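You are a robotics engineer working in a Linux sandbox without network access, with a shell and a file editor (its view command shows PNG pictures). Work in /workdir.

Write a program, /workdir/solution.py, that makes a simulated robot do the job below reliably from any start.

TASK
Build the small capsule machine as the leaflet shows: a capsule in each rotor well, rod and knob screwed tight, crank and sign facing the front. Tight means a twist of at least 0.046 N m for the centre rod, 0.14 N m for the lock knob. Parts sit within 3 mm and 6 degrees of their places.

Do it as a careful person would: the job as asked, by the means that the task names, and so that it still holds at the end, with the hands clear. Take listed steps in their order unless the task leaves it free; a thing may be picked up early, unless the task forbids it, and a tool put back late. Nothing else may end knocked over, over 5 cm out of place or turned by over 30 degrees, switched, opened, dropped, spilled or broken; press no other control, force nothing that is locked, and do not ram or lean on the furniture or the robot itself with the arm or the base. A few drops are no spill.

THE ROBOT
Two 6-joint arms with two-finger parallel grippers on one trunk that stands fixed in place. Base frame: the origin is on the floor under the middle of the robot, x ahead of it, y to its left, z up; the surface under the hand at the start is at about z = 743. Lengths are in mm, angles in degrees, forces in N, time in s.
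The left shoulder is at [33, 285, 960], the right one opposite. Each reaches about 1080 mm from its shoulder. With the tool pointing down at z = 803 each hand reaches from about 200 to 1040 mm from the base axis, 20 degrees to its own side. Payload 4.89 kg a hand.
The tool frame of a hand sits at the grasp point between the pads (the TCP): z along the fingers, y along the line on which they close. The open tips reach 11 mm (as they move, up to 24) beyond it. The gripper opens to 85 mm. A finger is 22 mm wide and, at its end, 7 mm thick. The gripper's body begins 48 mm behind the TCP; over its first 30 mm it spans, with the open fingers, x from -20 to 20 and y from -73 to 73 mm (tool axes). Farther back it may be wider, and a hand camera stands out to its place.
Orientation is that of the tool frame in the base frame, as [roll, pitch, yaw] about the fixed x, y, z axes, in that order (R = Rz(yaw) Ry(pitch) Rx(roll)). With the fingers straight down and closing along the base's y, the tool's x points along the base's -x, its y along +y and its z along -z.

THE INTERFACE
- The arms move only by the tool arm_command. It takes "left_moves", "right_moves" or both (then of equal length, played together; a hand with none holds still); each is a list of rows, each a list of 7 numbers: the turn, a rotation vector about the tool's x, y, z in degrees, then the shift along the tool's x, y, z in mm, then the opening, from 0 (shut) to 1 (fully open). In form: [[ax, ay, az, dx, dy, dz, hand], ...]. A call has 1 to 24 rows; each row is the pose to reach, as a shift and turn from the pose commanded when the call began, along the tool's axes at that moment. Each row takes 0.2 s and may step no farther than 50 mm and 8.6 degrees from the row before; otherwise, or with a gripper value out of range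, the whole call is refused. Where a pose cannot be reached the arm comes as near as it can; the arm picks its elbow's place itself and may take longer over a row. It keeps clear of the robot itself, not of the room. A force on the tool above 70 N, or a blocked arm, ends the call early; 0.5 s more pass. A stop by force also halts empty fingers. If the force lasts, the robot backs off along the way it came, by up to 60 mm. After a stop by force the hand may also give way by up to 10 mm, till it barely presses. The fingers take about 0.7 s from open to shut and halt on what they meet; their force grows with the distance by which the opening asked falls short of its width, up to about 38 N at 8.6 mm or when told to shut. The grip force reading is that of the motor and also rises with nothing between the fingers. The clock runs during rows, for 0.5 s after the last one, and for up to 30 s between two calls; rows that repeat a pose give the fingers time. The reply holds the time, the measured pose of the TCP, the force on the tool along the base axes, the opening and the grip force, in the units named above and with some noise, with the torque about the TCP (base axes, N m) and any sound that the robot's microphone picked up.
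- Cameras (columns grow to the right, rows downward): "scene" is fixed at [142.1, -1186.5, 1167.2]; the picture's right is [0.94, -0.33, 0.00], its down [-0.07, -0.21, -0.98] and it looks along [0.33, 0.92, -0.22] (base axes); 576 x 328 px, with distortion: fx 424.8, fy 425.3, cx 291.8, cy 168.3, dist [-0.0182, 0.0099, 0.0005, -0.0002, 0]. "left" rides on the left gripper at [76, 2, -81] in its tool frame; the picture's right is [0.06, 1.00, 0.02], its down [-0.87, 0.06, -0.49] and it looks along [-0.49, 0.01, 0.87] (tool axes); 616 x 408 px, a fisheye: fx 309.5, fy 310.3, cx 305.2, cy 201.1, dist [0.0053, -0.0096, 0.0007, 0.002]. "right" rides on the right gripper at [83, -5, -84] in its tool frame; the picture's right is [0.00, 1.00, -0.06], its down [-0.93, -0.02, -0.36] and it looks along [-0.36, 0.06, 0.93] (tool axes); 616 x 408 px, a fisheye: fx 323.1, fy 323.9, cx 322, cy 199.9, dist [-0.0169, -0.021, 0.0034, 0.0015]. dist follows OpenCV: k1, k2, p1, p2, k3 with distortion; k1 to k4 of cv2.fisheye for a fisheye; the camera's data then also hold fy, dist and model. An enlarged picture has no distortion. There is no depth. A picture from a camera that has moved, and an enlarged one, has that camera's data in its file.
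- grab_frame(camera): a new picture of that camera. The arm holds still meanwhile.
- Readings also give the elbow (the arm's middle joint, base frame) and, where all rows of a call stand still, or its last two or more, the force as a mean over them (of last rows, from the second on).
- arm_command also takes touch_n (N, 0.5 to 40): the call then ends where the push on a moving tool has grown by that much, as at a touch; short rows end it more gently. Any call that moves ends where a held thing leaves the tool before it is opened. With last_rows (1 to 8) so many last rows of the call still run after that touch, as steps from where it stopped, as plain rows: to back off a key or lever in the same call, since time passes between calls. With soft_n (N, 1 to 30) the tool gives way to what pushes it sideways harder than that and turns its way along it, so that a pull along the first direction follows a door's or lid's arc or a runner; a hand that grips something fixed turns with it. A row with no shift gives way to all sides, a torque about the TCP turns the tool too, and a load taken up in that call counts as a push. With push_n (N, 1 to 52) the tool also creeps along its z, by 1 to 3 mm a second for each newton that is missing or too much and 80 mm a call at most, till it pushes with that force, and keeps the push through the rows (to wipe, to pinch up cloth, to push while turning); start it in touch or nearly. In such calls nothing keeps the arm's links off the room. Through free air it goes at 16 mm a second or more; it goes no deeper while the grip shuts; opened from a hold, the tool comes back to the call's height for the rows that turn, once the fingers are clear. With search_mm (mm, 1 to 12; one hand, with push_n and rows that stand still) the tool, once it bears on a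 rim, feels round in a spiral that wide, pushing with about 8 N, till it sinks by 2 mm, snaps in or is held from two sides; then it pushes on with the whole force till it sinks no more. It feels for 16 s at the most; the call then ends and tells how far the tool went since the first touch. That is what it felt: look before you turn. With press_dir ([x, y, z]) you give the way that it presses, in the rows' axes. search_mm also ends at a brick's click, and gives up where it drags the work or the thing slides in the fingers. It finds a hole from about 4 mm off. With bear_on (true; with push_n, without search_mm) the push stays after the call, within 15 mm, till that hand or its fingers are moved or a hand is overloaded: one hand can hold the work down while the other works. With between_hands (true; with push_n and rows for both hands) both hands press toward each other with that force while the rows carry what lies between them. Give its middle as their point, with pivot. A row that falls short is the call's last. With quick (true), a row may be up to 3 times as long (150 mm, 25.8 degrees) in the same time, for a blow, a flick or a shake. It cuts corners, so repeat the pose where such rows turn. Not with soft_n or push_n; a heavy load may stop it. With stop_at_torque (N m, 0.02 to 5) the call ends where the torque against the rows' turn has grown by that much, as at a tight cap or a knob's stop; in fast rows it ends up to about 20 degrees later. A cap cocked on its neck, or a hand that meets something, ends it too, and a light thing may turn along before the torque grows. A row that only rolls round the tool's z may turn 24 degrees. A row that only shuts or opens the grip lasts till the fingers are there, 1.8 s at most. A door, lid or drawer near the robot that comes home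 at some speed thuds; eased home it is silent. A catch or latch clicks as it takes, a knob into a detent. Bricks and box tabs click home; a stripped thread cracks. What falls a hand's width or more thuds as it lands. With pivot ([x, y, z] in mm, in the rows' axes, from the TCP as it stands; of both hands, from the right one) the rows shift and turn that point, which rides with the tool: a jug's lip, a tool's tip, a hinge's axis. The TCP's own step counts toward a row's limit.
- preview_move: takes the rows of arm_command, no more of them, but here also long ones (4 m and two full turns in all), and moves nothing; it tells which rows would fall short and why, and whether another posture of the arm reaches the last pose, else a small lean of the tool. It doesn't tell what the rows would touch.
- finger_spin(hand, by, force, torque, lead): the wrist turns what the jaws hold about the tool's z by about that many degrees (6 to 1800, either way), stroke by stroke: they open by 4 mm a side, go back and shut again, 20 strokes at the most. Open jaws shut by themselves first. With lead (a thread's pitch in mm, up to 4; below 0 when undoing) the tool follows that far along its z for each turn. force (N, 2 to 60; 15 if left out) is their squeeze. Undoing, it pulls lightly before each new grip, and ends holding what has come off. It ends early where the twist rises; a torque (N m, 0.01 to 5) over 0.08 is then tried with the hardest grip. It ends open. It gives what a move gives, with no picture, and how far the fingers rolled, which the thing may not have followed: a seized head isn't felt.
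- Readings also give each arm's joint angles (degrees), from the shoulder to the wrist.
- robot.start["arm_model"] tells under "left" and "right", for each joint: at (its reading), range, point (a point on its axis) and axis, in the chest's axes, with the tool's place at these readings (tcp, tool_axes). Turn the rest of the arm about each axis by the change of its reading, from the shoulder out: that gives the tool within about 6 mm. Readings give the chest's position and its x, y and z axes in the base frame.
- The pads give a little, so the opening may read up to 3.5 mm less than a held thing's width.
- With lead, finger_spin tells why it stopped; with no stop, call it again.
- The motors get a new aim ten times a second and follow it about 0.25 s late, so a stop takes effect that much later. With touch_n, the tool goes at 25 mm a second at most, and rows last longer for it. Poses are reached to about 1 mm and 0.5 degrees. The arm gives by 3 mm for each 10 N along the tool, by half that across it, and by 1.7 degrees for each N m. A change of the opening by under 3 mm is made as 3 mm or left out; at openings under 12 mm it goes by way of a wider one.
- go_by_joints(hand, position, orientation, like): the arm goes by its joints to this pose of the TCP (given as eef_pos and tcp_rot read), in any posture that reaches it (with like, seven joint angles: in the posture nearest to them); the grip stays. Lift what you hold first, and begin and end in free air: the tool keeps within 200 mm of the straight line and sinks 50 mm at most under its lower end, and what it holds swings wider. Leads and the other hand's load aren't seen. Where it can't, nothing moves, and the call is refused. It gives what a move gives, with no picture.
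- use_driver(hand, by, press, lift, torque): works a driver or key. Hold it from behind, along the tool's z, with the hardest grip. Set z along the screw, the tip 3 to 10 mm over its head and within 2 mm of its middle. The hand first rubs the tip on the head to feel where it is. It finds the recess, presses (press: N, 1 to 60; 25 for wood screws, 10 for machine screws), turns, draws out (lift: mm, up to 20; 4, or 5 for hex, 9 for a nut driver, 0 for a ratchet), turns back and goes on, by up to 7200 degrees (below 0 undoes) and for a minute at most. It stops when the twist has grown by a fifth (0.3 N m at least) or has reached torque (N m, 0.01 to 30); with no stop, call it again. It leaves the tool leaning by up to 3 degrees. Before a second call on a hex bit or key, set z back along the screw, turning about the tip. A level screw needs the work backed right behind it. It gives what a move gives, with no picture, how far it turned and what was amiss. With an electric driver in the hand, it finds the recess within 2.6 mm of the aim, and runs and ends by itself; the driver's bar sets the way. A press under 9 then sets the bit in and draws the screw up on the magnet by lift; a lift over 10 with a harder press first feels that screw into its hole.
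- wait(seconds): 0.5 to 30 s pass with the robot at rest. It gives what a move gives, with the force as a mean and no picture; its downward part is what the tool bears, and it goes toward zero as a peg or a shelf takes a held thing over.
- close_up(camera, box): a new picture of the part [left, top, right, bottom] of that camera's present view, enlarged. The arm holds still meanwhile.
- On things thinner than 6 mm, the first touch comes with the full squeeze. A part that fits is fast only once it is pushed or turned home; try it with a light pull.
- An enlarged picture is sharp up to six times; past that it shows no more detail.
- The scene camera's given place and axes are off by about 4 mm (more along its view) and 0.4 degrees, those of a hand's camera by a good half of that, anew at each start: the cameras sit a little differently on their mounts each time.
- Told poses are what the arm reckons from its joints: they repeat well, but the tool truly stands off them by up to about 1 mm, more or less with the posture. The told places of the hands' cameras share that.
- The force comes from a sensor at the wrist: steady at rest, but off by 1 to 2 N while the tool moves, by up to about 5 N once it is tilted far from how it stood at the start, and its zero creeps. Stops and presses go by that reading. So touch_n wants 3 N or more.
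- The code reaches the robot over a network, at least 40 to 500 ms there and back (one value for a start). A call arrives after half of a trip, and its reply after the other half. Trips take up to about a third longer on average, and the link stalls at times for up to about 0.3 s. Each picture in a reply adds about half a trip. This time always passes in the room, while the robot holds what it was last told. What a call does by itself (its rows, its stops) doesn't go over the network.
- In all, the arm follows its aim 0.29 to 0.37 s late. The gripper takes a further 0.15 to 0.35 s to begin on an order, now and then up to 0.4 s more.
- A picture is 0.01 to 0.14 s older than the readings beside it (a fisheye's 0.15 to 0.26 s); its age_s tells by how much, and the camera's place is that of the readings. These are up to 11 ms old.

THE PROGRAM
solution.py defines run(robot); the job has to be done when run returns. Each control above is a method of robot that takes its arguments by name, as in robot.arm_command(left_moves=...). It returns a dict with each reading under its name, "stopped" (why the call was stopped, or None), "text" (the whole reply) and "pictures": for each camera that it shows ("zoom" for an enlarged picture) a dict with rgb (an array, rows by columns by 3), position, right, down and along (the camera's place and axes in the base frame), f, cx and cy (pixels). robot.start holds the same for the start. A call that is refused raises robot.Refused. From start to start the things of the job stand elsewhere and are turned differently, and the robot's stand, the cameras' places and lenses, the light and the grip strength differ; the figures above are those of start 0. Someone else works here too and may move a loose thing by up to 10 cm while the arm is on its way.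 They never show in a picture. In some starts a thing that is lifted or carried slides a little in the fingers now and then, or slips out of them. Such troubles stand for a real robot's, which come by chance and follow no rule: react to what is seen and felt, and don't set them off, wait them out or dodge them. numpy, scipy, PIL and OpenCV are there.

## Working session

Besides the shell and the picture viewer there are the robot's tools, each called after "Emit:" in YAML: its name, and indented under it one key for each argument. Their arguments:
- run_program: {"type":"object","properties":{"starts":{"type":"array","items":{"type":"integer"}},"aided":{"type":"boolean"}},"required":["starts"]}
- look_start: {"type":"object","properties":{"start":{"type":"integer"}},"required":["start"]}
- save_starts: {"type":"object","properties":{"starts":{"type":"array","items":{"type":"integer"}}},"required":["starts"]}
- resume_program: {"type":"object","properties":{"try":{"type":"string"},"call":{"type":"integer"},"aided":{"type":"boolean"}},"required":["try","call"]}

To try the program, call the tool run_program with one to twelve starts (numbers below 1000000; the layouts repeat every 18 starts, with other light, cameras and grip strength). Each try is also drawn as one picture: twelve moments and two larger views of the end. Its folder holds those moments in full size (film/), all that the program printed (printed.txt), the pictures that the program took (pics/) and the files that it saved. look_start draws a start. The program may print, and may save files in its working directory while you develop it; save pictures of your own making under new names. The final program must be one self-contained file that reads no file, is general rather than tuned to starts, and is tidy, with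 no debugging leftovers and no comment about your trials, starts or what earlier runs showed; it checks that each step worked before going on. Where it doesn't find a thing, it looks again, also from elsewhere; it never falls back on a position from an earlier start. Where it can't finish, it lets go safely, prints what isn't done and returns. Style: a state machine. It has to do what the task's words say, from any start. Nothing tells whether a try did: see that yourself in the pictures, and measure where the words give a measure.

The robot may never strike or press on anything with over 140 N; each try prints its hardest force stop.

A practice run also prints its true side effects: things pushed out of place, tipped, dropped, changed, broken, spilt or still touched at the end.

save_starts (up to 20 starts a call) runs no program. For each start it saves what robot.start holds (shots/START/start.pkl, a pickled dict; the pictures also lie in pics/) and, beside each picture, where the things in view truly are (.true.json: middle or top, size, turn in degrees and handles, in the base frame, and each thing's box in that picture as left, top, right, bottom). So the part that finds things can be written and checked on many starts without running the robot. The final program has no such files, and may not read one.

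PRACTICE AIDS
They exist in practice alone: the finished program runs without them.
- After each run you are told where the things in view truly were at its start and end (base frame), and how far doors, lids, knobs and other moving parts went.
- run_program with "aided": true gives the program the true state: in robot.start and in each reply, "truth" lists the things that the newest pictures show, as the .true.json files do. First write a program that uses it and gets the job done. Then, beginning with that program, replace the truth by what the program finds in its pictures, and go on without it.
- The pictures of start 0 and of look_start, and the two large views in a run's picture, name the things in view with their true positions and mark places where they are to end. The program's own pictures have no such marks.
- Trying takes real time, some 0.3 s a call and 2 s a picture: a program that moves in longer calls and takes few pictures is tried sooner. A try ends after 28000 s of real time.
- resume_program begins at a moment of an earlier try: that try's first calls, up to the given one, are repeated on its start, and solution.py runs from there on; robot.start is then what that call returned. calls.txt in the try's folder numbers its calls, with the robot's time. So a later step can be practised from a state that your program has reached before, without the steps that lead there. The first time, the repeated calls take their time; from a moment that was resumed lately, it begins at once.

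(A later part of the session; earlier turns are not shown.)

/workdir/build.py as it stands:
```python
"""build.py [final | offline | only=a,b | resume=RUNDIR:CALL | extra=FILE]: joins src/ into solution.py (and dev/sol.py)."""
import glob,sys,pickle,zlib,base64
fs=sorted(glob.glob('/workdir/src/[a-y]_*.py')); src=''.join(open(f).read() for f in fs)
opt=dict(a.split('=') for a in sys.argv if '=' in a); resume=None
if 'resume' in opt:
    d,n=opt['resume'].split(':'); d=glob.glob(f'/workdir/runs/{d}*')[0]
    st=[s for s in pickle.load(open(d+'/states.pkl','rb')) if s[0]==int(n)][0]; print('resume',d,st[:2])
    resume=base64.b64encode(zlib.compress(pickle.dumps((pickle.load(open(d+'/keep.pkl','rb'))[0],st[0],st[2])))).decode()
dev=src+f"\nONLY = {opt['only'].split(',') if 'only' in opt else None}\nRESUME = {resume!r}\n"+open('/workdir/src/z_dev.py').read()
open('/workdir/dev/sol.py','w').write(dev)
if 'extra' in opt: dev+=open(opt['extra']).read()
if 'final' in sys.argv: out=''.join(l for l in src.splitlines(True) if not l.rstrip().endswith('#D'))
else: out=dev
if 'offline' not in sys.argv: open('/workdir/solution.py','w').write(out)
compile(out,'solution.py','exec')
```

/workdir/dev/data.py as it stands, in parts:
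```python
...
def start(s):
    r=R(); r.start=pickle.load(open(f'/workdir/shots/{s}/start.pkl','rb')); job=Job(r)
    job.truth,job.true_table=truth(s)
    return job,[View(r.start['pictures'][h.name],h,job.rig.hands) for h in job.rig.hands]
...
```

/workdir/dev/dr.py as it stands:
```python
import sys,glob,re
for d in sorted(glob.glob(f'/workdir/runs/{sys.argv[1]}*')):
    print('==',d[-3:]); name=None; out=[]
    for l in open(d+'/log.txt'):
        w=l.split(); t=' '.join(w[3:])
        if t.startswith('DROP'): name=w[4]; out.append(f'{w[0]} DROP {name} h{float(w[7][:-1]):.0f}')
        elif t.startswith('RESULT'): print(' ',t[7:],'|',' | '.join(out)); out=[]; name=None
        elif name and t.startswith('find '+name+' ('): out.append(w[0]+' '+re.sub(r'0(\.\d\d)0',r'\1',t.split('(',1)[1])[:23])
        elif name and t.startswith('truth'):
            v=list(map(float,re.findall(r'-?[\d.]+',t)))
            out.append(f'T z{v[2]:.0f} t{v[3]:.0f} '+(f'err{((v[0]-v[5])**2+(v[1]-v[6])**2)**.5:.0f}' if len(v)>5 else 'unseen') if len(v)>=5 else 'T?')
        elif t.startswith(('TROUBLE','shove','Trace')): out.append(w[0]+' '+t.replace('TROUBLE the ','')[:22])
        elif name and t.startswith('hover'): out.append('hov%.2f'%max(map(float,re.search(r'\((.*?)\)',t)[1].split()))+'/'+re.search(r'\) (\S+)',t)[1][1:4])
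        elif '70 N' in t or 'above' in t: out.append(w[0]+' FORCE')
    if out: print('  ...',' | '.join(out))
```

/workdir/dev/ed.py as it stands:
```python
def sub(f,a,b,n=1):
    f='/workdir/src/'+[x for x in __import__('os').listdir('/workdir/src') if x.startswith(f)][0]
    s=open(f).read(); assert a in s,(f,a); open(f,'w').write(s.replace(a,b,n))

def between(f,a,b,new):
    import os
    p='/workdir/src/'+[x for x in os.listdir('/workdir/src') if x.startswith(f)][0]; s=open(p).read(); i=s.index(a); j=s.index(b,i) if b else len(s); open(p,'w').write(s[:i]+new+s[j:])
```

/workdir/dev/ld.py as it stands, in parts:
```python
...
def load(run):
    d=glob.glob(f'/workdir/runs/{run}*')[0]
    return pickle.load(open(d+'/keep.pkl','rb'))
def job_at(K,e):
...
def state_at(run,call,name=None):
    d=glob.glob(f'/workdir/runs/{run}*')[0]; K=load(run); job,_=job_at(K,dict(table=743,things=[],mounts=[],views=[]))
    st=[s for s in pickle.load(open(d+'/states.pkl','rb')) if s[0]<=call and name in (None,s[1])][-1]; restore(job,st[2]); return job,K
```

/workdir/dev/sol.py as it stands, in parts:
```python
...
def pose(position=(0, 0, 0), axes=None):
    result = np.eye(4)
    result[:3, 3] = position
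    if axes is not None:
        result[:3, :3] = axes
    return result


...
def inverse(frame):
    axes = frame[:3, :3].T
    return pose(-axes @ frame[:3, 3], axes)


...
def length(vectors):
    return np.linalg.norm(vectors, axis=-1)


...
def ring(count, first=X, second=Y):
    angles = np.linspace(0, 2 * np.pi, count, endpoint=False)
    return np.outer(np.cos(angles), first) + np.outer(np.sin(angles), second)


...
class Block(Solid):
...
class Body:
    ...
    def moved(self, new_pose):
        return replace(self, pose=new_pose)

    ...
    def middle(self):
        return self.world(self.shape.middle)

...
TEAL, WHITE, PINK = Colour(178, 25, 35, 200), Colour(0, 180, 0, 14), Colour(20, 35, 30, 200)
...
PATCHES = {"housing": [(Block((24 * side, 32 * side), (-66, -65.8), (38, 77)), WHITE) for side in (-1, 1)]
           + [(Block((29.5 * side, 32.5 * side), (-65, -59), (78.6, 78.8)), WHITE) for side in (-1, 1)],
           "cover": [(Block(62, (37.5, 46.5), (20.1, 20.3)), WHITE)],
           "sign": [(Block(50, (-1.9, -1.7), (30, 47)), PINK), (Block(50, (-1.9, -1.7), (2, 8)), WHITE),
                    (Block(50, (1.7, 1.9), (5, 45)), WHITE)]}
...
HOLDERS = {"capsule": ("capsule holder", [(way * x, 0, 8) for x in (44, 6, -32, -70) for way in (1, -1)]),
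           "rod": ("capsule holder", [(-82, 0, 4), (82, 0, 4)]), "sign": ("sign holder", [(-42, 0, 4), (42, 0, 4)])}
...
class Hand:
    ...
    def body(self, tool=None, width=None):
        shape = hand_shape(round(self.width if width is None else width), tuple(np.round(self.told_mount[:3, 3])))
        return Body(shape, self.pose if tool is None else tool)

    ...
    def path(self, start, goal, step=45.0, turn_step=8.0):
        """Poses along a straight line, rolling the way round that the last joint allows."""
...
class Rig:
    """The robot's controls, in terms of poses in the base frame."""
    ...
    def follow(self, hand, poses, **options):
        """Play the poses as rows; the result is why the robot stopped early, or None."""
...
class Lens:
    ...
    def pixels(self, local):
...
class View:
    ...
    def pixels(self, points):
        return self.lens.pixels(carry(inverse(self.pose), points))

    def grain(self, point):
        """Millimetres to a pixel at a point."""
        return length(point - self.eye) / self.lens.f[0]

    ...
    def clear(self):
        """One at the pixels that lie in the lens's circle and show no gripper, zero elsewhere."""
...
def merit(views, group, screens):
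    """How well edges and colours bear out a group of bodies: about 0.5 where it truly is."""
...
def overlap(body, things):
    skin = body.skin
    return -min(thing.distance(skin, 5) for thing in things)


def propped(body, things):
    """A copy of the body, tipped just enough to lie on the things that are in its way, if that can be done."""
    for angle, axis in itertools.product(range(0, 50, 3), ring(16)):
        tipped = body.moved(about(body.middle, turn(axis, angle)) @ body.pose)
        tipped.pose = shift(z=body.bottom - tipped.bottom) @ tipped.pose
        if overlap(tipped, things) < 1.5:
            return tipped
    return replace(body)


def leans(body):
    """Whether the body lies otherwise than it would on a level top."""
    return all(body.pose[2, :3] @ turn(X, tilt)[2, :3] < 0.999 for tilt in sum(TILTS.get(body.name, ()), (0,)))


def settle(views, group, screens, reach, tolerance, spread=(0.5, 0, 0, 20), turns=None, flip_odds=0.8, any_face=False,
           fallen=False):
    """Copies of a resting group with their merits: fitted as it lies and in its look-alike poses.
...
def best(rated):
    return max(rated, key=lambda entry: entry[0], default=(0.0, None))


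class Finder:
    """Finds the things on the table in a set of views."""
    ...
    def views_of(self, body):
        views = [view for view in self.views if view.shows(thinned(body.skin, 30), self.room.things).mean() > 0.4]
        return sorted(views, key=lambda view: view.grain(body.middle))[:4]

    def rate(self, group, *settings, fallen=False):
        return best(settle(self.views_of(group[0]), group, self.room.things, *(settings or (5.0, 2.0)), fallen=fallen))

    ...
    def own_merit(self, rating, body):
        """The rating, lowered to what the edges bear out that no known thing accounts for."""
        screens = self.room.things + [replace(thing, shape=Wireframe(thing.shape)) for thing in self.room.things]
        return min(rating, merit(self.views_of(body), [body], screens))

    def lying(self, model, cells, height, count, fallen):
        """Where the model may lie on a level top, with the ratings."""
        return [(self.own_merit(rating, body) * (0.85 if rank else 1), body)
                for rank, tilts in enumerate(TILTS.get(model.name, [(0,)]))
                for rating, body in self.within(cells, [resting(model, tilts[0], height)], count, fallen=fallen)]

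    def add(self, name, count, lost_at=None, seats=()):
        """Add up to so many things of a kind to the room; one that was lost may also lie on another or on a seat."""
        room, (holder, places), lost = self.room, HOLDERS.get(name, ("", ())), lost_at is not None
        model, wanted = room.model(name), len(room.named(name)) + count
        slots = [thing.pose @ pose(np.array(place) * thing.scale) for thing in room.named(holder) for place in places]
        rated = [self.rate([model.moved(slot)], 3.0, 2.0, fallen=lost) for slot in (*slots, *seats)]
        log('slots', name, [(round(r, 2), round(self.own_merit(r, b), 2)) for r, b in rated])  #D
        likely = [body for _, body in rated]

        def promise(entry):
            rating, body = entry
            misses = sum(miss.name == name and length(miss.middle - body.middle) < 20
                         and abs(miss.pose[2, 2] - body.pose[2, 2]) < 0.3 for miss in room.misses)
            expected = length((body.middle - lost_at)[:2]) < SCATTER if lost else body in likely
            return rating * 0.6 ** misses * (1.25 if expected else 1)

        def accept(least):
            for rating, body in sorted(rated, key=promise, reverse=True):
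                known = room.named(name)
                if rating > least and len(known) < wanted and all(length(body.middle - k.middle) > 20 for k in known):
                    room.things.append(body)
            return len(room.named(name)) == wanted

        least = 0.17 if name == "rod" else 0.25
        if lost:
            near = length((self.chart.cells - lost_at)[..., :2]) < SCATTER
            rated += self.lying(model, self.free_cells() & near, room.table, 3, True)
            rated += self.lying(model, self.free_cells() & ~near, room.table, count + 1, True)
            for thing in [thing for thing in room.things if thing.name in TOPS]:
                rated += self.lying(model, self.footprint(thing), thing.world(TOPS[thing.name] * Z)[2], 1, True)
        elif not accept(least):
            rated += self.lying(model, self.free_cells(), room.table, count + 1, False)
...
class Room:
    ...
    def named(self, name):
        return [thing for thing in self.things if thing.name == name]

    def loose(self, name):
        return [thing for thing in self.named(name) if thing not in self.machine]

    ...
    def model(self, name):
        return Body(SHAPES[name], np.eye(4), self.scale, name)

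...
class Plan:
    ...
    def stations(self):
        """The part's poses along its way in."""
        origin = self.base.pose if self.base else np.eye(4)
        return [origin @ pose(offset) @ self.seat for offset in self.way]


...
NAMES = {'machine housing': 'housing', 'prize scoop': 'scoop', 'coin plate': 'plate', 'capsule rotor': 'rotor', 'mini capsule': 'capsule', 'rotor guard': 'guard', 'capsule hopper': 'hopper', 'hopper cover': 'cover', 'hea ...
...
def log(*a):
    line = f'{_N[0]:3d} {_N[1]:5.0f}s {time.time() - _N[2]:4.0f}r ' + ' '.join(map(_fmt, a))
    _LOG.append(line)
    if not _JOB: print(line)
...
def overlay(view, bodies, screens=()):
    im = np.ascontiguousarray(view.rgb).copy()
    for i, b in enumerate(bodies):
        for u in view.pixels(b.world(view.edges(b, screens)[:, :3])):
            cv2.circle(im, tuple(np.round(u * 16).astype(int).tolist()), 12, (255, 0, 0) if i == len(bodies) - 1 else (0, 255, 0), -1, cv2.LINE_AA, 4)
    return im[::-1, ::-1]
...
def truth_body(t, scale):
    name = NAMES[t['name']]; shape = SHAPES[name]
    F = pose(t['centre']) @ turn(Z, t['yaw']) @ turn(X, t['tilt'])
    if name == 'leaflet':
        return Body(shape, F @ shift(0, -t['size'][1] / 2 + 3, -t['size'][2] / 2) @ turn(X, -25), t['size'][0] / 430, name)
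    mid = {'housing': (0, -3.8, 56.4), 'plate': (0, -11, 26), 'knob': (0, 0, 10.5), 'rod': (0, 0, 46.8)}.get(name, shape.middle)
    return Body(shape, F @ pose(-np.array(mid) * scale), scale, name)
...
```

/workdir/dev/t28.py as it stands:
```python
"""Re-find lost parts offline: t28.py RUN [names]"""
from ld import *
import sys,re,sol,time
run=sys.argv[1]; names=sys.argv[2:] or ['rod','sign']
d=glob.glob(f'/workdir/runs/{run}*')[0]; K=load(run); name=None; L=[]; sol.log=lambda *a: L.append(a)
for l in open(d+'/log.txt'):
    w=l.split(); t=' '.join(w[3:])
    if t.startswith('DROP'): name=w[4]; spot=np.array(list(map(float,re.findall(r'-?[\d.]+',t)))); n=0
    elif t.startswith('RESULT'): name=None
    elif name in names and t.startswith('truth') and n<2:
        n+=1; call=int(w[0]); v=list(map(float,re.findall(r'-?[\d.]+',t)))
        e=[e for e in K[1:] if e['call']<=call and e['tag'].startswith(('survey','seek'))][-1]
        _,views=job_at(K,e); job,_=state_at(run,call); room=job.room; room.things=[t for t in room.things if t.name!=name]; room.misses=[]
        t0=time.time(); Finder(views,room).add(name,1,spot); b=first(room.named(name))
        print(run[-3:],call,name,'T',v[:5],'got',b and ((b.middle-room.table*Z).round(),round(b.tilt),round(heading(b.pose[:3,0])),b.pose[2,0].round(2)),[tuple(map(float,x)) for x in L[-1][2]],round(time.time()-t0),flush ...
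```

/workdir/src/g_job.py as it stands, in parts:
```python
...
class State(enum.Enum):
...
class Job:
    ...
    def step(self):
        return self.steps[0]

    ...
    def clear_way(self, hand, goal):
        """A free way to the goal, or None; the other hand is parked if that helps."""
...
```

```bash
cd /workdir/dev && python3 - <<'E'
from ed import *
between('e_','        rated = [self.rate([model.moved(slot)]','        likely = ','''        rated = [self.rate([model.moved(slot)], 3.0, 2.0, fallen=lost) for slot in (*slots, *seats)]
        rated = [(self.own_merit(rating, body) if name == "sign" else rating, body) for rating, body in rated]
''')
sub('e_','least = 0.17 if name == "rod" else 0.25','least = 0.17 if name in ("rod", "sign") else 0.25')
E
cd .. && python3 build.py offline && cd dev; export OMP_NUM_THREADS=1; sed -i 's/ and n<2:/ and n<1:/; s/b.pose\[2,0\].round(2))/float(b.pose[2,0].round(2)))/; s/L\[-1\]\[2\]\]/L[-1][2][:3]]/' t28.py; (for r in 109 111 113; do python3 t28.py 027_start$r; done > /tmp/a.txt 2>&1 &  for r in 116 117 120; do python3 t28.py 027_start$r; done > /tmp/b.txt 2>&1; wait); cat /tmp/a.txt /tmp/b.txt
```

```text
109 68 rod T [580.0, 210.0, 50.0, 0.0, 79.0] got (array([580., 210.,  49.]), 0, -87, -0.0) [(0.47, 0.0, 4.0), (0.18, 101.0, 1.0), (0.15, 111.0, -1.0)] 25
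109 115 sign T [528.0, -66.0, 2.0, 90.0, -12.0] got (array([527., -67.,   1.]), -90, -11, 0.0) [(0.5, -90.0, 0.0), (0.15, 90.0, 1.0), (0.15, 90.0, -1.0)] 31
109 216 rod T [612.0, -2.0, 46.0, 0.0, 85.0] got (array([613.,  -1.,  45.]), 0, 90, 0.0) [(0.29, 0.0, 0.0), (0.19, 90.0, -1.0), (0.17, 91.0, 8.0)] 25
109 268 sign T [557.0, -64.0, 2.0, 90.0, -10.0] got (array([558., -64.,   2.]), -90, -10, 0.0) [(0.58, -90.0, 1.0), (0.2, -90.0, 1.0), (0.15, 90.0, -1.0)] 30
111 67 rod T [587.0, -40.0, 47.0, 0.0, 100.0] got (array([587., -41.,  44.]), 0, -48, -0.0) [(0.34, 0.0, 0.0), (0.16, 2.0, 14.0), (0.12, 101.0, 8.0)] 22
111 113 sign T [440.0, -430.0, 3.0, 90.0, 74.0] got (array([ 441., -429.,    2.]), 90, 74, 0.0) [(0.81, 90.0, 0.0), (0.32, 90.0, 1.0), (0.18, 87.0, 1.0)] 32
111 199 rod T [522.0, -20.0, 47.0, 0.0, 92.0] got (array([522., -20.,  44.]), 0, -64, 0.0) [(0.38, 0.0, -1.0), (0.23, 90.0, 0.0), (0.18, 90.0, -1.0)] 22
113 67 rod T [770.0, -21.0, 50.0, 9.0, -32.0] got (array([548.,  22.,  12.]), 105, -166, -0.19) [(0.35, 105.0, -2.0), (0.25, 90.0, 1.0), (0.19, 0.0, 3.0)] 25
113 150 sign T [534.0, -324.0, 1.0, 90.0, 4.0] got (array([ 534., -324.,    2.]), 90, -176, 0.0) [(0.86, 90.0, 1.0), (0.35, 90.0, 1.0), (0.14, 81.0, 0.0)] 32
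113 274 sign T [568.0, 120.0, 1.0, 90.0, 3.0] got (array([567., 121.,   2.]), 90, 3, -0.0) [(0.84, 90.0, 0.0), (0.35, 90.0, 2.0), (0.34, 90.0, 2.0)] 27
116 67 rod T [675.0, 17.0, 50.0, 0.0, -146.0] got (array([675.,  17.,  49.]), 0, -66, -0.0) [(0.46, 0.0, 3.0), (0.3, 88.0, -5.0), (0.15, 90.0, 0.0)] 23
116 113 sign T [409.0, -391.0, 2.0, 90.0, 60.0] got (array([ 409., -392.,    3.]), -90, 61, 0.0) [(0.63, -90.0, 1.0), (0.19, -101.0, -7.0), (0.14, 90.0, 0.0)] 32
116 164 rod T [538.0, 69.0, 9.0, 90.0, 7.0] got (array([588.,  54.,   9.]), 83, 118, -0.26) [(0.27, 83.0, -2.0), (0.19, 95.0, -3.0), (0.16, 0.0, 0.0)] 24
116 308 sign T [570.0, 54.0, 2.0, 90.0, 31.0] got (array([570.,  54.,   3.]), -90, 31, 0.0) [(0.59, -90.0, 1.0), (0.17, 88.0, -2.0), (0.09, 90.0, 11.0)] 32
117 67 rod T [824.0, 70.0, 23.0, 86.0, -93.0] got (array([823.,  70.,  21.]), 89, 86, 0.08) [(0.38, 89.0, 15.0), (0.14, 81.0, -4.0), (0.1, -55.0, 8.0)] 23
117 115 sign T [647.0, -366.0, 11.0, 112.0, 79.0] got (array([ 647., -366.,   11.]), 70, -101, -0.0) [(0.82, 70.0, 1.0), (0.16, 90.0, 0.0), (0.14, 90.0, 0.0)] 32
117 165 rod T [647.0, -43.0, 6.0, 90.0, 135.0] got (array([647., -43.,   4.]), 90, 134, -0.0) [(0.38, 90.0, -1.0), (0.18, 87.0, 80.0), (0.15, 84.0, -5.0)] 25
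117 278 sign T [603.0, -76.0, 9.0, 107.0, -61.0] got (array([603., -75.,   3.]), 90, 119, 0.0) [(0.78, 90.0, 2.0), (0.22, 80.0, -7.0), (0.11, 90.0, 1.0)] 31
120 68 rod T [532.0, 151.0, 51.0, 10.0, 59.0] got (array([529., 152.,  48.]), 0, -89, 0.0) [(0.25, 0.0, 3.0), (0.21, 98.0, 82.0), (0.2, 82.0, -8.0)] 26
120 115 sign T [543.0, -216.0, 2.0, 90.0, 130.0] got (array([ 543., -216.,    2.]), 90, -50, 0.0) [(0.82, 90.0, 0.0), (0.36, 87.0, -1.0), (0.15, 97.0, -1.0)] 31
120 169 rod T [482.0, -94.0, 7.0, 90.0, -98.0] got (array([481., -94.,   5.]), 90, 83, 0.0) [(0.37, 90.0, 0.0), (0.19, -10.0, -2.0), (0.1, 98.0, 78.0)] 25
120 222 sign T [728.0, -39.0, 2.0, 90.0, 129.0] got (array([728., -39.,   2.]), 90, -51, -0.0) [(0.83, 90.0, 1.0), (0.35, 90.0, 1.0), (0.1, 100.0, 6.0)] 28
```

```bash
cd /workdir/dev && cat > t30.py <<'E'
from ld import *
import sol
ims=[]
for run,call,T in (('027_start113',67,(770,-21,50,9,-32)),('027_start120',68,(532,151,51,10,59))):
    K=load(run); e=[e for e in K[1:] if e['call']<=call and e['tag'].startswith('seek')][-1]
    _,views=job_at(K,e); job,_=state_at(run,call); room=job.room; room.things=[t for t in room.things if t.name!='rod']
    f=Finder(views,room); h=room.named('capsule holder')[0]
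    b=min((room.model('rod').moved(h.pose@pose(np.array(p)*h.scale)) for p in HOLDERS['rod'][1]),key=lambda b:length(b.middle[:2]-T[:2]))
    vs=f.views_of(b); r=settle(vs,[b],room.things,3,2,fallen=True)
    print([(round(m,2),x.middle.round(),x.pose[:3,2].round(2)) for m,x in r],[round(v.grain(b.middle),2) for v in vs],overlap(b,room.things))
    t=truth_body(dict(name='centre rod',centre=(T[0],T[1],T[2]+room.table),tilt=T[3],yaw=T[4]),room.scale); print(t.pose[:3,2],t.pose[:3,3],b.pose[:3,3],merit(vs,[t],room.things))
    row=[]
    for v in vs:
        im=overlay(v,[best(r)[1]],room.things)[::-1,::-1]; u=v.pixels(b.middle); s=int(70/v.grain(b.middle))
        row.append(cv2.resize(cv2.getRectSubPix(np.ascontiguousarray(im),(2*s,2*s),tuple(map(float,u))),(350,350))[::-1,::-1,::-1])
    ims.append(np.hstack(row))
cv2.imwrite('/workdir/pics/m.png',np.vstack(ims))
E
python3 t30.py
```

```text
[(np.float64(0.19), array([766., -15., 790.]), array([-0.,  0.,  1.])), (np.float64(0.19), array([768., -16., 791.]), array([ 0., -0.,  1.]))] [np.float64(0.53), np.float64(0.53), np.float64(0.54), np.float64(1.49)] 7.868470206413261
[-0.08 -0.13  0.99] [773.82 -14.89 746.21] [769.73 -14.86 745.13] 0.4182275132275132
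[(np.float64(0.25), array([529., 152., 784.]), array([-0.,  0.,  1.])), (np.float64(0.25), array([529., 152., 784.]), array([ 0., -0.,  1.]))] [np.float64(0.52), np.float64(0.53), np.float64(0.53), np.float64(1.32)] 7.873216051574886
[ 0.15 -0.09  0.98] [525.14 155.12 740.92] [525.64 151.88 738.09] 0.33899470899470896
```

View /workdir/pics/m.png

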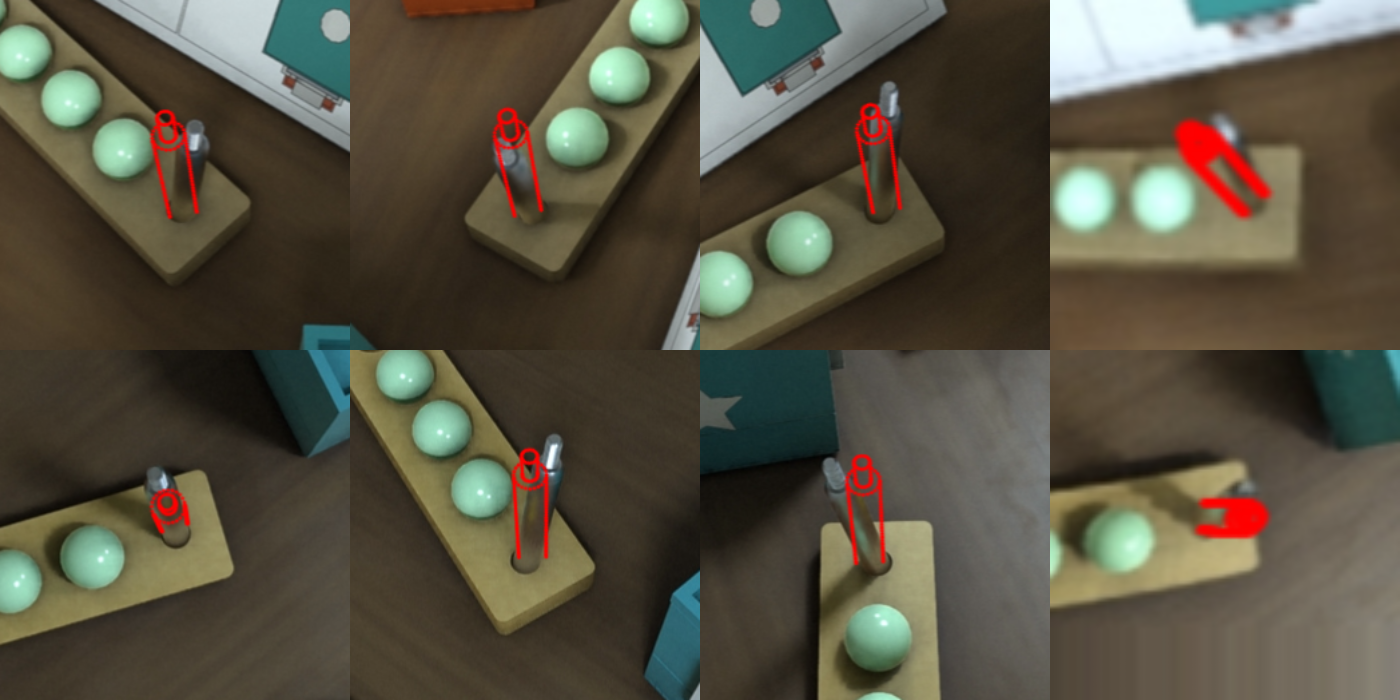

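```bash
cd /workdir/dev && python3 - <<'E'
from ed import *
sub('e_','''    """A copy of the body, tipped just enough to lie on the things that are in its way, if that can be done."""
    for angle, axis in itertools.product(range(0, 50, 3), ring(16)):''','''    """A copy of the body, tipped just enough to lie on the things that are in its way, if that can be done."""
    in_holder = body.name in HOLDERS and body.pose[2, 2] > 0.7
    for angle, axis in () if in_holder else itertools.product(range(0, 50, 3), ring(16)):''')
sub('e_','(0.85 if rank else 1), body)','(0.85 if rank or leans(body) else 1), body)')
E
cd .. && python3 build.py offline && cd dev && python3 t30.py
```

```text
[(np.float64(0.48), array([770., -21., 791.]), array([-0.02, -0.15,  0.99])), (np.float64(0.48), array([770., -21., 791.]), array([-0.03, -0.16,  0.99]))] [np.float64(0.53), np.float64(0.53), np.float64(0.54), np.float64(1.49)] 7.868470206413261
[-0.08 -0.13  0.99] [773.82 -14.89 746.21] [769.73 -14.86 745.13] 0.4182275132275132
[(np.float64(0.44), array([532., 151., 784.]), array([ 0.16, -0.03,  0.99])), (np.float64(0.44), array([532., 151., 784.]), array([ 0.16, -0.03,  0.99]))] [np.float64(0.52), np.float64(0.53), np.float64(0.53), np.float64(1.32)] 7.873216051574886
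[ 0.15 -0.09  0.98] [525.14 155.12 740.92] [525.64 151.88 738.09] 0.33899470899470896
```

```bash
cd /workdir && cat > dev/x_drop4.py <<'E'
_run = run; _bring = Job.bring; _align = Job.align; _tick = Job.tick_off
def run(robot):
    rng = np.random.default_rng(int(robot.start['pictures']['left']['rgb'].sum()))
    todo = {'rod', 'sign', str(rng.choice(['plate', 'hopper', 'scoop', 'rotor', 'knob', 'cover', 'guard', 'capsule', 'capsule']))}
    true_patches = PATCHES['sign']
    def bring(self):
        hand, part = self.plan.hand, self.part
        if part.name not in todo or not self.plan.base: return _bring(self)
        todo.remove(part.name)
        way = self.clear_way(hand, self.plan.stations()[0] @ inverse(hand.hold))
        poses = [hand.aim] + [p for a, b in zip([hand.aim] + way, way) for p in hand.path(a, b, 20)]
        k = int(rng.integers(1, max(2, min(len(poses) - 3, 22)))); hand.load = None
        self.rig.follow(hand, poses[:k]); hand.opening = min(85, hand.width + 9); self.rig.follow(hand, poses[k:k + 3])
        part.pose = hand.pose @ hand.hold
        log('DROP', part.name, part.middle - self.room.table * Z)
        if part.name == 'sign': PATCHES['sign'] = [(Block(50, (-1.9, -1.7), (3, 20)), PINK), (Block(50, (-1.9, -1.7), (42, 48)), WHITE), true_patches[2]]
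        return State.RECOVER
    def align(self):
        PATCHES['sign'] = true_patches; return _align(self)
    def tick(self, part, seat):
        log('RESULT', part.name, 'ok'); _tick(self, part, seat)
    Job.bring = bring; Job.align = align; Job.tick_off = tick
    _audit = audit
    def audit2(job):
        _audit(job); log('truth', [(t['centre'][:2], round(t['centre'][2] - job.room.table), t['tilt'], t['yaw']) for t in _TRUTH['all'].values() if NAMES[t['name']] == job.step.part][-1:], [(b.middle - job.room.table * Z).round() for b in job.room.loose(job.step.part)]); _TRUTH['all'].clear()
    globals()['audit'] = audit2; _TRUTH['all'] = {}; _frame = Rig.frame
    def frame(self, hand):
        v = _frame(self, hand); _TRUTH['all'].update({(t['name'], *t['centre']): t for t in _TRUTH.get('last') or () if t['name'] in NAMES}); return v
    Rig.frame = frame
    globals()['print'] = lambda *a: None
    _run(robot)
E
python3 build.py extra=dev/x_drop4.py; sed -i "s/elif t.startswith('RESULT'): print(/elif t.startswith('RESULT'): out and print(/" dev/dr.py
```

```text
(no output)
```

Emit:
run_program:
  starts: [110,112,114,118,121,123]
  aided: true

```text
start 110: the program ran to its end; ended at 2070 s after 656 calls; force stops 0; side effects: none; picture: runs/028_start110/film.png
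truly, at the start (base frame, mm): machine housing middle [699.0, -69.0, 786.0], turned 119.0 degrees; prize scoop middle [529.0, 369.0, 744.0], turned -126.0 degrees; coin plate middle [530.0, -19.0, 741.0], turned 39.0 degrees; capsule rotor middle [543.0, 107.0, 747.0], turned -34.0 degrees; mini capsule middle [748.0, 295.0, 746.0], turned -61.0 degrees; mini capsule middle [829.0, 196.0, 754.0], turned -64.0 degrees; mini capsule middle [814.0, 163.0, 754.0], turned 123.0 degrees; mini capsule middle [800.0, 130.0, 754.0], turned 75.0 degrees; rotor guard middle [439.0, -125.0, 742.0], turned 125.0 degrees; capsule hopper middle [636.0, -218.0, 773.0], turned 147.0 degrees; hopper cover middle [488.0, -438.0, 743.0], turned 29.0 degrees; header sign middle [401.0, -297.0, 760.0], turned 82.0 degrees; centre rod middle [786.0, 97.0, 781.0], turned -158.0 degrees; lock knob middle [652.0, 343.0, 743.0], turned 131.0 degrees; slotted holder middle [406.0, -258.0, 740.0], turned -98.0 degrees
truly, at the end (base frame, mm): machine housing middle [679.0, -41.0, 786.0], turned 164.0 degrees; prize scoop middle [689.0, -7.0, 749.0], turned 164.0 degrees; coin plate middle [697.0, 18.0, 791.0], turned 164.0 degrees; capsule rotor middle [678.0, -45.0, 827.0], turned -106.0 degrees; mini capsule middle [686.0, -17.0, 826.0], turned -144.0 degrees; mini capsule middle [670.0, -72.0, 826.0], turned -151.0 degrees; mini capsule middle [706.0, -53.0, 826.0], turned 92.0 degrees; mini capsule middle [650.0, -36.0, 826.0], turned 70.0 degrees; rotor guard middle [678.0, -45.0, 851.0], turned 126.0 degrees; capsule hopper middle [678.0, -45.0, 853.0], turned -106.0 degrees; hopper cover middle [678.0, -44.0, 898.0], turned 164.0 degrees; header sign middle [667.0, -83.0, 921.0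], turned 164.0 degrees; lock knob middle [678.0, -45.0, 918.0], turned -56.0 degrees; slotted holder middle [406.0, -258.0, 740.0], turned -98.0 degrees

start 112: the program ran to its end; ended at 1446 s after 477 calls; force stops 0; side effects: none; picture: runs/028_start112/film.png
truly, at the start (base frame, mm): machine housing middle [701.0, -184.0, 799.0], turned -41.0 degrees; prize scoop middle [569.0, 272.0, 757.0], turned -128.0 degrees; coin plate middle [509.0, -207.0, 755.0], turned 27.0 degrees; capsule rotor middle [499.0, 46.0, 760.0], turned -101.0 degrees; mini capsule middle [675.0, 96.0, 767.0], turned 110.0 degrees; mini capsule middle [678.0, 60.0, 767.0], turned -62.0 degrees; mini capsule middle [681.0, 25.0, 767.0], turned -28.0 degrees; mini capsule middle [684.0, -11.0, 767.0], turned -73.0 degrees; rotor guard middle [624.0, -321.0, 756.0], turned 135.0 degrees; capsule hopper middle [492.0, -91.0, 786.0], turned -87.0 degrees; hopper cover middle [717.0, -435.0, 756.0], turned -48.0 degrees; header sign middle [459.0, -449.0, 773.0], turned 86.0 degrees; centre rod middle [687.0, -46.0, 794.0], turned -86.0 degrees; lock knob middle [580.0, 117.0, 756.0], turned -97.0 degrees; slotted holder middle [462.0, -410.0, 754.0], turned -94.0 degrees; capsule holder middle [680.0, 30.0, 754.0], turned -85.0 degrees
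truly, at the end (base frame, mm): machine housing middle [763.0, -198.0, 799.0], turned -39.0 degrees; prize scoop middle [740.0, -225.0, 762.0], turned 141.0 degrees; coin plate middle [725.0, -245.0, 804.0], turned -39.0 degrees; capsule rotor middle [766.0, -195.0, 840.0], turned -39.0 degrees; mini capsule middle [748.0, -218.0, 839.0], turned 91.0 degrees; mini capsule middle [742.0, -177.0, 839.0], turned -107.0 degrees; mini capsule middle [788.0, -213.0, 839.0], turned -97.0 degrees; mini capsule middle [783.0, -172.0, 839.0], turned -88.0 degrees; rotor guard middle [766.0, -195.0, 863.0], turned 150.0 degrees; capsule hopper middle [765.0, -195.0, 865.0], turned -129.0 degrees; hopper cover middle [766.0, -195.0, 910.0], turned -39.0 degrees; header sign middle [791.0, -165.0, 932.0], turned -39.0 degrees; lock knob middle [766.0, -195.0, 930.0], turned 171.0 degrees; slotted holder middle [462.0, -410.0, 754.0], turned -94.0 degrees

start 114: the program ran to its end; ended at 2108 s after 692 calls; force stops 0; side effects: none; picture: runs/028_start114/film.png
truly, at the start (base frame, mm): machine housing middle [554.0, -41.0, 790.0], turned 122.0 degrees; prize scoop middle [699.0, 66.0, 748.0], turned 108.0 degrees; coin plate middle [603.0, -169.0, 746.0], turned 160.0 degrees; capsule rotor middle [812.0, -201.0, 751.0], turned -10.0 degrees; mini capsule middle [550.0, 385.0, 758.0], turned 70.0 degrees; mini capsule middle [563.0, 353.0, 758.0], turned -77.0 degrees; mini capsule middle [577.0, 320.0, 758.0], turned 72.0 degrees; mini capsule middle [591.0, 287.0, 758.0], turned -38.0 degrees; rotor guard middle [374.0, 329.0, 746.0], turned 2.0 degrees; capsule hopper middle [397.0, 4.0, 777.0], turned -125.0 degrees; hopper cover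 middle [492.0, 171.0, 747.0], turned 74.0 degrees; header sign middle [426.0, -280.0, 764.0], turned 109.0 degrees; centre rod middle [604.0, 254.0, 784.0], turned -48.0 degrees; lock knob middle [416.0, -104.0, 747.0], turned -32.0 degrees; capsule holder middle [575.0, 325.0, 744.0], turned -67.0 degrees; slotted holder middle [413.0, -243.0, 744.0], turned -71.0 degrees
truly, at the end (base frame, mm): machine housing middle [561.0, -37.0, 790.0], turned 1.0 degrees; prize scoop middle [561.0, -72.0, 753.0], turned -179.0 degrees; coin plate middle [562.0, -98.0, 795.0], turned 1.0 degrees; capsule rotor middle [561.0, -33.0, 830.0], turned 1.0 degrees; mini capsule middle [590.0, -32.0, 829.0], turned 53.0 degrees; mini capsule middle [561.0, -61.0, 829.0], turned -119.0 degrees; mini capsule middle [560.0, -3.0, 829.0], turned 31.0 degrees; mini capsule middle [532.0, -32.0, 829.0], turned -50.0 degrees; rotor guard middle [562.0, -33.0, 853.0], turned -123.0 degrees; capsule hopper middle [562.0, -33.0, 856.0], turned -179.0 degrees; hopper cover middle [561.0, -33.0, 900.0], turned 1.0 degrees; header sign middle [535.0, -185.0, 760.0], turned -11.0 degrees; centre rod middle [561.0, -33.0, 877.0], turned 33.0 degrees; lock knob middle [561.0, -33.0, 920.0], turned -148.0 degrees; slotted holder middle [413.0, -243.0, 744.0], turned -71.0 degrees; capsule holder middle [575.0, 324.0, 744.0], turned -67.0 degrees

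start 118: the program ran to its end; ended at 1564 s after 526 calls; force stops 0; side effects: none; picture: runs/028_start118/film.png
truly, at the start (base frame, mm): machine housing middle [775.0, 54.0, 803.0], turned 98.0 degrees; prize scoop middle [629.0, 158.0, 760.0], turned 86.0 degrees; coin plate middle [502.0, -106.0, 758.0], turned 81.0 degrees; capsule rotor middle [770.0, -336.0, 763.0], turned -108.0 degrees; mini capsule middle [865.0, 452.0, 762.0], turned -53.0 degrees; mini capsule middle [770.0, 350.0, 770.0], turned 63.0 degrees; mini capsule middle [785.0, 317.0, 770.0], turned -62.0 degrees; mini capsule middle [800.0, 284.0, 770.0], turned -91.0 degrees; rotor guard middle [677.0, 416.0, 759.0], turned -6.0 degrees; capsule hopper middle [561.0, -6.0, 789.0], turned 1.0 degrees; hopper cover middle [645.0, 294.0, 760.0], turned -169.0 degrees; header sign middle [652.0, -241.0, 777.0], turned 67.0 degrees; centre rod middle [815.0, 251.0, 798.0], turned 53.0 degrees; lock knob middle [760.0, 482.0, 759.0], turned -115.0 degrees; slotted holder middle [668.0, -204.0, 757.0], turned -113.0 degrees; capsule holder middle [782.0, 322.0, 757.0], turned -65.0 degrees
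truly, at the end (base frame, mm): machine housing middle [758.0, 21.0, 803.0], turned 37.0 degrees; prize scoop middle [780.0, -8.0, 765.0], turned -143.0 degrees; coin plate middle [795.0, -28.0, 808.0], turned 37.0 degrees; capsule rotor middle [755.0, 24.0, 844.0], turned -53.0 degrees; mini capsule middle [733.0, 6.0, 843.0], turned -34.0 degrees; mini capsule middle [774.0, 0.0, 843.0], turned 52.0 degrees; mini capsule middle [779.0, 43.0, 843.0], turned -42.0 degrees; mini capsule middle [738.0, 49.0, 843.0], turned -106.0 degrees; rotor guard middle [756.0, 24.0, 868.0], turned -33.0 degrees; capsule hopper middle [755.0, 25.0, 870.0], turned 37.0 degrees; hopper cover middle [755.0, 25.0, 915.0], turned 37.0 degrees; header sign middle [732.0, 56.0, 938.0], turned -143.0 degrees; centre rod middle [755.0, 24.0, 892.0], turned -75.0 degrees; lock knob middle [755.0, 24.0, 936.0], turned 25.0 degrees

start 121: the program ran to its end; ended at 1676 s after 492 calls; force stops 0; side effects: none; picture: runs/028_start121/film.png
truly, at the start (base frame, mm): machine housing middle [653.0, 92.0, 793.0], turned 35.0 degrees; prize scoop middle [414.0, 412.0, 751.0], turned -136.0 degrees; coin plate middle [506.0, 17.0, 748.0], turned 174.0 degrees; capsule rotor middle [492.0, 279.0, 753.0], turned -112.0 degrees; mini capsule middle [641.0, 430.0, 760.0], turned -7.0 degrees; mini capsule middle [635.0, 394.0, 760.0], turned -142.0 degrees; mini capsule middle [628.0, 358.0, 760.0], turned 69.0 degrees; mini capsule middle [622.0, 322.0, 760.0], turned -151.0 degrees; rotor guard middle [436.0, 110.0, 749.0], turned -28.0 degrees; capsule hopper middle [643.0, -97.0, 780.0], turned 49.0 degrees; hopper cover middle [624.0, -278.0, 750.0], turned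 111.0 degrees; header sign middle [441.0, -281.0, 767.0], turned 96.0 degrees; centre rod middle [616.0, 286.0, 788.0], turned 0.0 degrees; lock knob middle [512.0, 396.0, 749.0], turned -95.0 degrees; capsule holder middle [630.0, 364.0, 747.0], turned -100.0 degrees; leaflet middle [904.0, 309.0, 866.0], turned -82.0 degrees
truly, at the end (base frame, mm): machine housing middle [642.0, 121.0, 793.0], turned 65.0 degrees; prize scoop middle [676.0, 106.0, 755.0], turned -115.0 degrees; coin plate middle [699.0, 94.0, 798.0], turned 65.0 degrees; capsule rotor middle [639.0, 122.0, 835.0], turned -115.0 degrees; mini capsule middle [652.0, 150.0, 834.0], turned 34.0 degrees; mini capsule middle [666.0, 110.0, 834.0], turned 172.0 degrees; mini capsule middle [612.0, 135.0, 834.0], turned 24.0 degrees; mini capsule middle [627.0, 96.0, 834.0], turned -105.0 degrees; rotor guard middle [639.0, 123.0, 859.0], turned -22.0 degrees; capsule hopper middle [639.0, 122.0, 861.0], turned 65.0 degrees; hopper cover middle [639.0, 123.0, 907.0], turned 65.0 degrees; header sign middle [602.0, 139.0, 930.0], turned 65.0 degrees; lock knob middle [639.0, 122.0, 927.0], turned 175.0 degrees; slotted holder middle [436.0, -241.0, 747.0], turned -84.0 degrees; capsule holder middle [630.0, 363.0, 747.0], turned -101.0 degrees

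start 123: the program ran to its end; ended at 1556 s after 502 calls; force stops 0; side effects: none; picture: runs/028_start123/film.png
truly, at the start (base frame, mm): machine housing middle [595.0, -28.0, 797.0], turned -145.0 degrees; prize scoop middle [836.0, -92.0, 755.0], turned -154.0 degrees; coin plate middle [653.0, -203.0, 752.0], turned -88.0 degrees; capsule rotor middle [517.0, 151.0, 757.0], turned -109.0 degrees; mini capsule middle [772.0, 266.0, 764.0], turned 63.0 degrees; mini capsule middle [759.0, 232.0, 764.0], turned -81.0 degrees; mini capsule middle [747.0, 198.0, 764.0], turned -81.0 degrees; mini capsule middle [735.0, 165.0, 764.0], turned 99.0 degrees; rotor guard middle [570.0, 313.0, 753.0], turned 56.0 degrees; capsule hopper middle [799.0, -274.0, 783.0], turned 175.0 degrees; hopper cover middle [776.0, -485.0, 754.0], turned -55.0 degrees; header sign middle [559.0, -383.0, 771.0], turned 60.0 degrees; centre rod middle [722.0, 131.0, 792.0], turned -130.0 degrees; lock knob middle [489.0, 229.0, 753.0], turned -55.0 degrees; slotted holder middle [579.0, -349.0, 751.0], turned -120.0 degrees; capsule holder middle [749.0, 204.0, 751.0], turned -110.0 degrees
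truly, at the end (base frame, mm): machine housing middle [613.0, -25.0, 797.0], turned -122.0 degrees; prize scoop middle [582.0, -7.0, 759.0], turned -122.0 degrees; coin plate middle [561.0, 7.0, 802.0], turned -122.0 degrees; capsule rotor middle [617.0, -27.0, 838.0], turned -122.0 degrees; mini capsule middle [641.0, -44.0, 837.0], turned -133.0 degrees; mini capsule middle [600.0, -53.0, 837.0], turned -3.0 degrees; capsule hopper middle [617.0, -27.0, 864.0], turned -122.0 degrees; hopper cover middle [616.0, -27.0, 909.0], turned -122.0 degrees; header sign middle [625.0, -165.0, 745.0], turned 5.0 degrees; lock knob middle [617.0, -27.0, 929.0], turned 49.0 degrees; slotted holder middle [579.0, -349.0, 751.0], turned -120.0 degrees; capsule holder middle [749.0, 204.0, 751.0], turned -110.0 degrees
```

```bash
cd /workdir; python3 dev/dr.py 028; grep -h "head\|TURN_OVER" runs/028*/log.txt; tail -n 45 runs/028_start118/log.txt | grep -v "things\|find [a-r]\|find sc\|find sign h" | cut -c1-170
```

```text
== 110
  plate ok | 45 housing slipped out of
  rotor ok | 124 rotor slipped out of t
  rod ok | 175 DROP rod h178 | 197 (.28 90 0) (.16 93 -4)  | T z6 t90 err1 | hov0.38/.78 | hov0.44/.61 | hov0.45/.60 | 229 rod slipped out of the | 251 (.34 90 1) (.16 90 0) ( | T z6 t90 err1 | hov0.53/.87
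  hopper ok | 397 DROP hopper h255 | 419 (.33 90 -1) (.21 0 0) ( | T z51 t90 err1 | hov0.51/.89
  knob ok | 467 knob slipped out of th
  sign ok | 539 DROP sign h225 | 561 (.86 90 0) (.35 90 0) ( | T z2 t90 err1 | hov0.86/.68 | 589 sign slipped out of th | 611 (.86 90 0) (.30 90 0) ( | T z2 t90 err0 | hov0.85/.00
== 112
  rotor ok | 101 DROP rotor h145 | 123 (.53 -180 0) (.28 0 17) | T z14 t180 err1 | hov0.67/.98
  rod ok | 165 DROP rod h155 | 187 (.36 0 0) (.22 93 1) (. | T z44 t0 err0 | hov0.45/.68
  sign ok | 410 DROP sign h257 | 432 (.85 90 0) (.36 90 0) ( | T z2 t90 err0 | hov0.86/.76
== 114
  scoop ok | 80 DROP scoop h143 | 102 (.52 0 1) (.26 0 1) (.2 | T z11 t180 err1 | hov0.45/.35 | 111 fingers missed the sco | 135 (.53 0 1) (.28 0 0) (.2 | T z11 t180 err2 | hov0.48/.41
  rod ok | 188 DROP rod h175 | 210 (.39 0 0) (.17 90 0) (. | T z44 t0 err1 | hov0.47/.63
  guard ok | 324 guard slipped out of t | 356 guard slipped out of t
  ... 497 DROP sign h257 | 519 (.18 90 -1) (.09 100 -8 | T z23 t179 err21 | hov0.32/.25 | 525 sign is not where it w | 548 (.17 90 0) (.13 90 0) ( | T z23 t180 unseen | 570 (.24 90 90) (.20 90 0)  | T z23 t180 err123 | 570 TROUBLE no hand can br | 592 (.18 90 -1) (.12 90 1)  | T z23 t180 err22 | hov0.42/.23 | 598 sign is not where it w | 621 (.17 90 -1) (.12 86 -9) | T z23 t180 err22 | hov0.34/.25 | 627 sign is not where it w | 649 (.20 90 -1) (.17 90 0)  | T z23 t180 err190 | hov0.22/.49 | hov0.20/.34 | 661 sign is not where it w | 683 (.17 90 0) (.12 94 -6)  | T z23 t180 err22 | hov0.20/.27 | 689 sign is not where it w
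== 118
  rotor ok | 101 DROP rotor h147 | 123 (.65 0 1) (.21 0 1) (.1 | T z16 t0 err1 | hov0.65/.96 | 133 rotor slipped out of t | 155 (.52 1 1) (.16 -2 7) (. | T z25 t11 err1 | hov0.64/.94
  rod ok | 184 DROP rod h179 | 206 (.46 0 3) (.26 0 16) (. | T z51 t0 err1 | hov0.44/.66
  sign ok | 471 DROP sign h122 | 493 (.57 0 5) (.09 90 0) (. | T z30 t1 err1 | hov0.56/.49 | hov0.56/.58
== 121
  scoop ok | 78 scoop slipped out of t
  rod ok | 153 DROP rod h180 | 175 (.28 2 3) (.16 119 3) ( | T z61 t0 err4 | hov0.36/.68 | hov0.35/.66
  cover ok | 335 DROP cover h224 | 357 (.60 0 0) (.19 0 1) (.1 | T z11 t0 err0 | hov0.62/.93
  sign ok | 425 DROP sign h228 | 447 (.81 90 1) (.10 90 0) ( | T z2 t90 err1 | hov0.81/.71
== 123
  scoop ok | 94 machine is not where i
  rod ok | 175 DROP rod h178 | 197 (.33 0 -1) (.18 7 4) (. | T z46 t0 err0 | hov0.47/.61
  guard ok | 308 guard is not where it  | 335 DROP guard h221 | 357 (.62 0 0) (.26 129 0) ( | T z11 t0 err1 | hov0.60/.96
  ... 467 DROP sign h225 | 489 (.85 90 0) (.37 90 0) ( | T z3 t90 err1 | 489 shove left [549.60 -12 | 495 TROUBLE no free way fo | 496 TROUBLE no free way fo | 497 TROUBLE no free way fo | 498 TROUBLE no free way fo | 499 TROUBLE no free way fo | 500 TROUBLE no free way fo
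642  2040s 2520r head 0.561 0.508
464  1421s 1883r head 0.523 0.383
511  1532s 2064r head 0.466 0.448
478  1635s 2090r head 0.487 0.376
469  1425s 1940r -- CARRY sign
471  1427s 1942r DROP sign [651.78 -242.20 121.83]
471  1427s 1942r -- RECOVER sign
471  1427s 1942r -- SURVEY sign
487  1448s 1974r housing 0.461 ([754.23 23.23 747.47] 37.0 0.956)
487  1448s 1974r -- INVENTORY sign
493  1468s 2017r find sign ((0.570 0 5) (0.090 90 0) (0.070 90 0) (0.070 90 0))
493  1468s 2017r truth (((653.0 -242.0) 30 1 67.0)) ([653.00 -243.00 29.00])
493  1468s 2017r -- PLAN sign
493  1468s 2017r plan sign right seat 0.000 20.9 [0.00 0.00 0.00]
493  1468s 2017r -- APPROACH sign
498  1506s 2038r hover (0.459 0.085 0.563 0.076) 0.496 [0.09 0.30 -0.56 0.00 -0.00 179.28]
498  1506s 2038r -- PLAN sign
498  1506s 2038r plan sign right seat 0.000 20.9 [0.00 0.00 0.00]
498  1506s 2038r -- APPROACH sign
503  1515s 2045r hover (0.558 0.109 0.442 0.112) 0.586 [0.08 -0.22 -0.15 0.00 0.00 0.91]
503  1515s 2045r -- GRIP sign
506  1521s 2050r grip 2.8 2.9 [0.04 0.04 -0.26] [0.20 -0.40 0.80]
507  1523s 2051r -- CARRY sign
509  1532s 2061r -- ALIGN sign
511  1532s 2064r machine (0.752 0.783) [1.01 -0.36 -1.24 0.12] [-2.52 1.79 -0.45]
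511  1532s 2064r in hand 0.448 [-1.44 -0.07 0.59 -0.16 -0.01 -0.05]
511  1532s 2064r head 0.466 0.448
514  1535s 2072r machine (0.792 0.864) [-0.12 0.37 -1.15 0.01] [-2.60 1.81 -0.32]
514  1535s 2072r in hand 0.559 [-0.19 0.52 -0.14 1.04 0.03 0.69]
514  1535s 2072r -- INSERT sign
515  1539s 2077r    > arm_command (stopped in row 5 (right hand): touch)
515  1539s 2077r insert 9.5 [0.61 -1.05 9.51] [0.20 -0.40 1.40]
516  1542s 2085r pushed 9.5 [0.61 -1.05 9.51 -0.05 -0.13 -0.14] [0.20 -0.30 6.30]
517  1546s 2099r    > arm_command (the right tool went since the first touch: [-1.8, 1.2, -9.5] stopped in row 2 (right hand): it sank and bears again, or is held from tw
517  1546s 2099r search 0.119 [-0.34 0.68 0.12 -0.55 -0.13 0.36] [0.20 0.40 2.00]
517  1546s 2099r -- RELEASE sign
519  1550s 2102r -- CHECK sign
521  1550s 2105r machine (0.705 0.775) [-0.15 0.39 -0.40 -0.19] [-2.65 1.80 0.46]
521  1550s 2105r SEATED sign 0.776 0.488 [-0.38 -0.05 0.63 -0.12 0.05 -0.12]
521  1550s 2105r RESULT sign ok
521  1550s 2105r -- PLAN 
521  1550s 2105r -- INSPECT 
524  1558s 2111r machine (0.866) [-0.14 0.36 -0.06 0.13] [0.00 -0.00 0.00]
524  1558s 2111r SEATED scoop 0.925 0.494 [2.62 0.18 -2.25 0.00 -0.00 -0.00]
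524  1558s 2111r RESULT scoop ok
526  1564s 2115r end; left to do: () cpu 290.5
```

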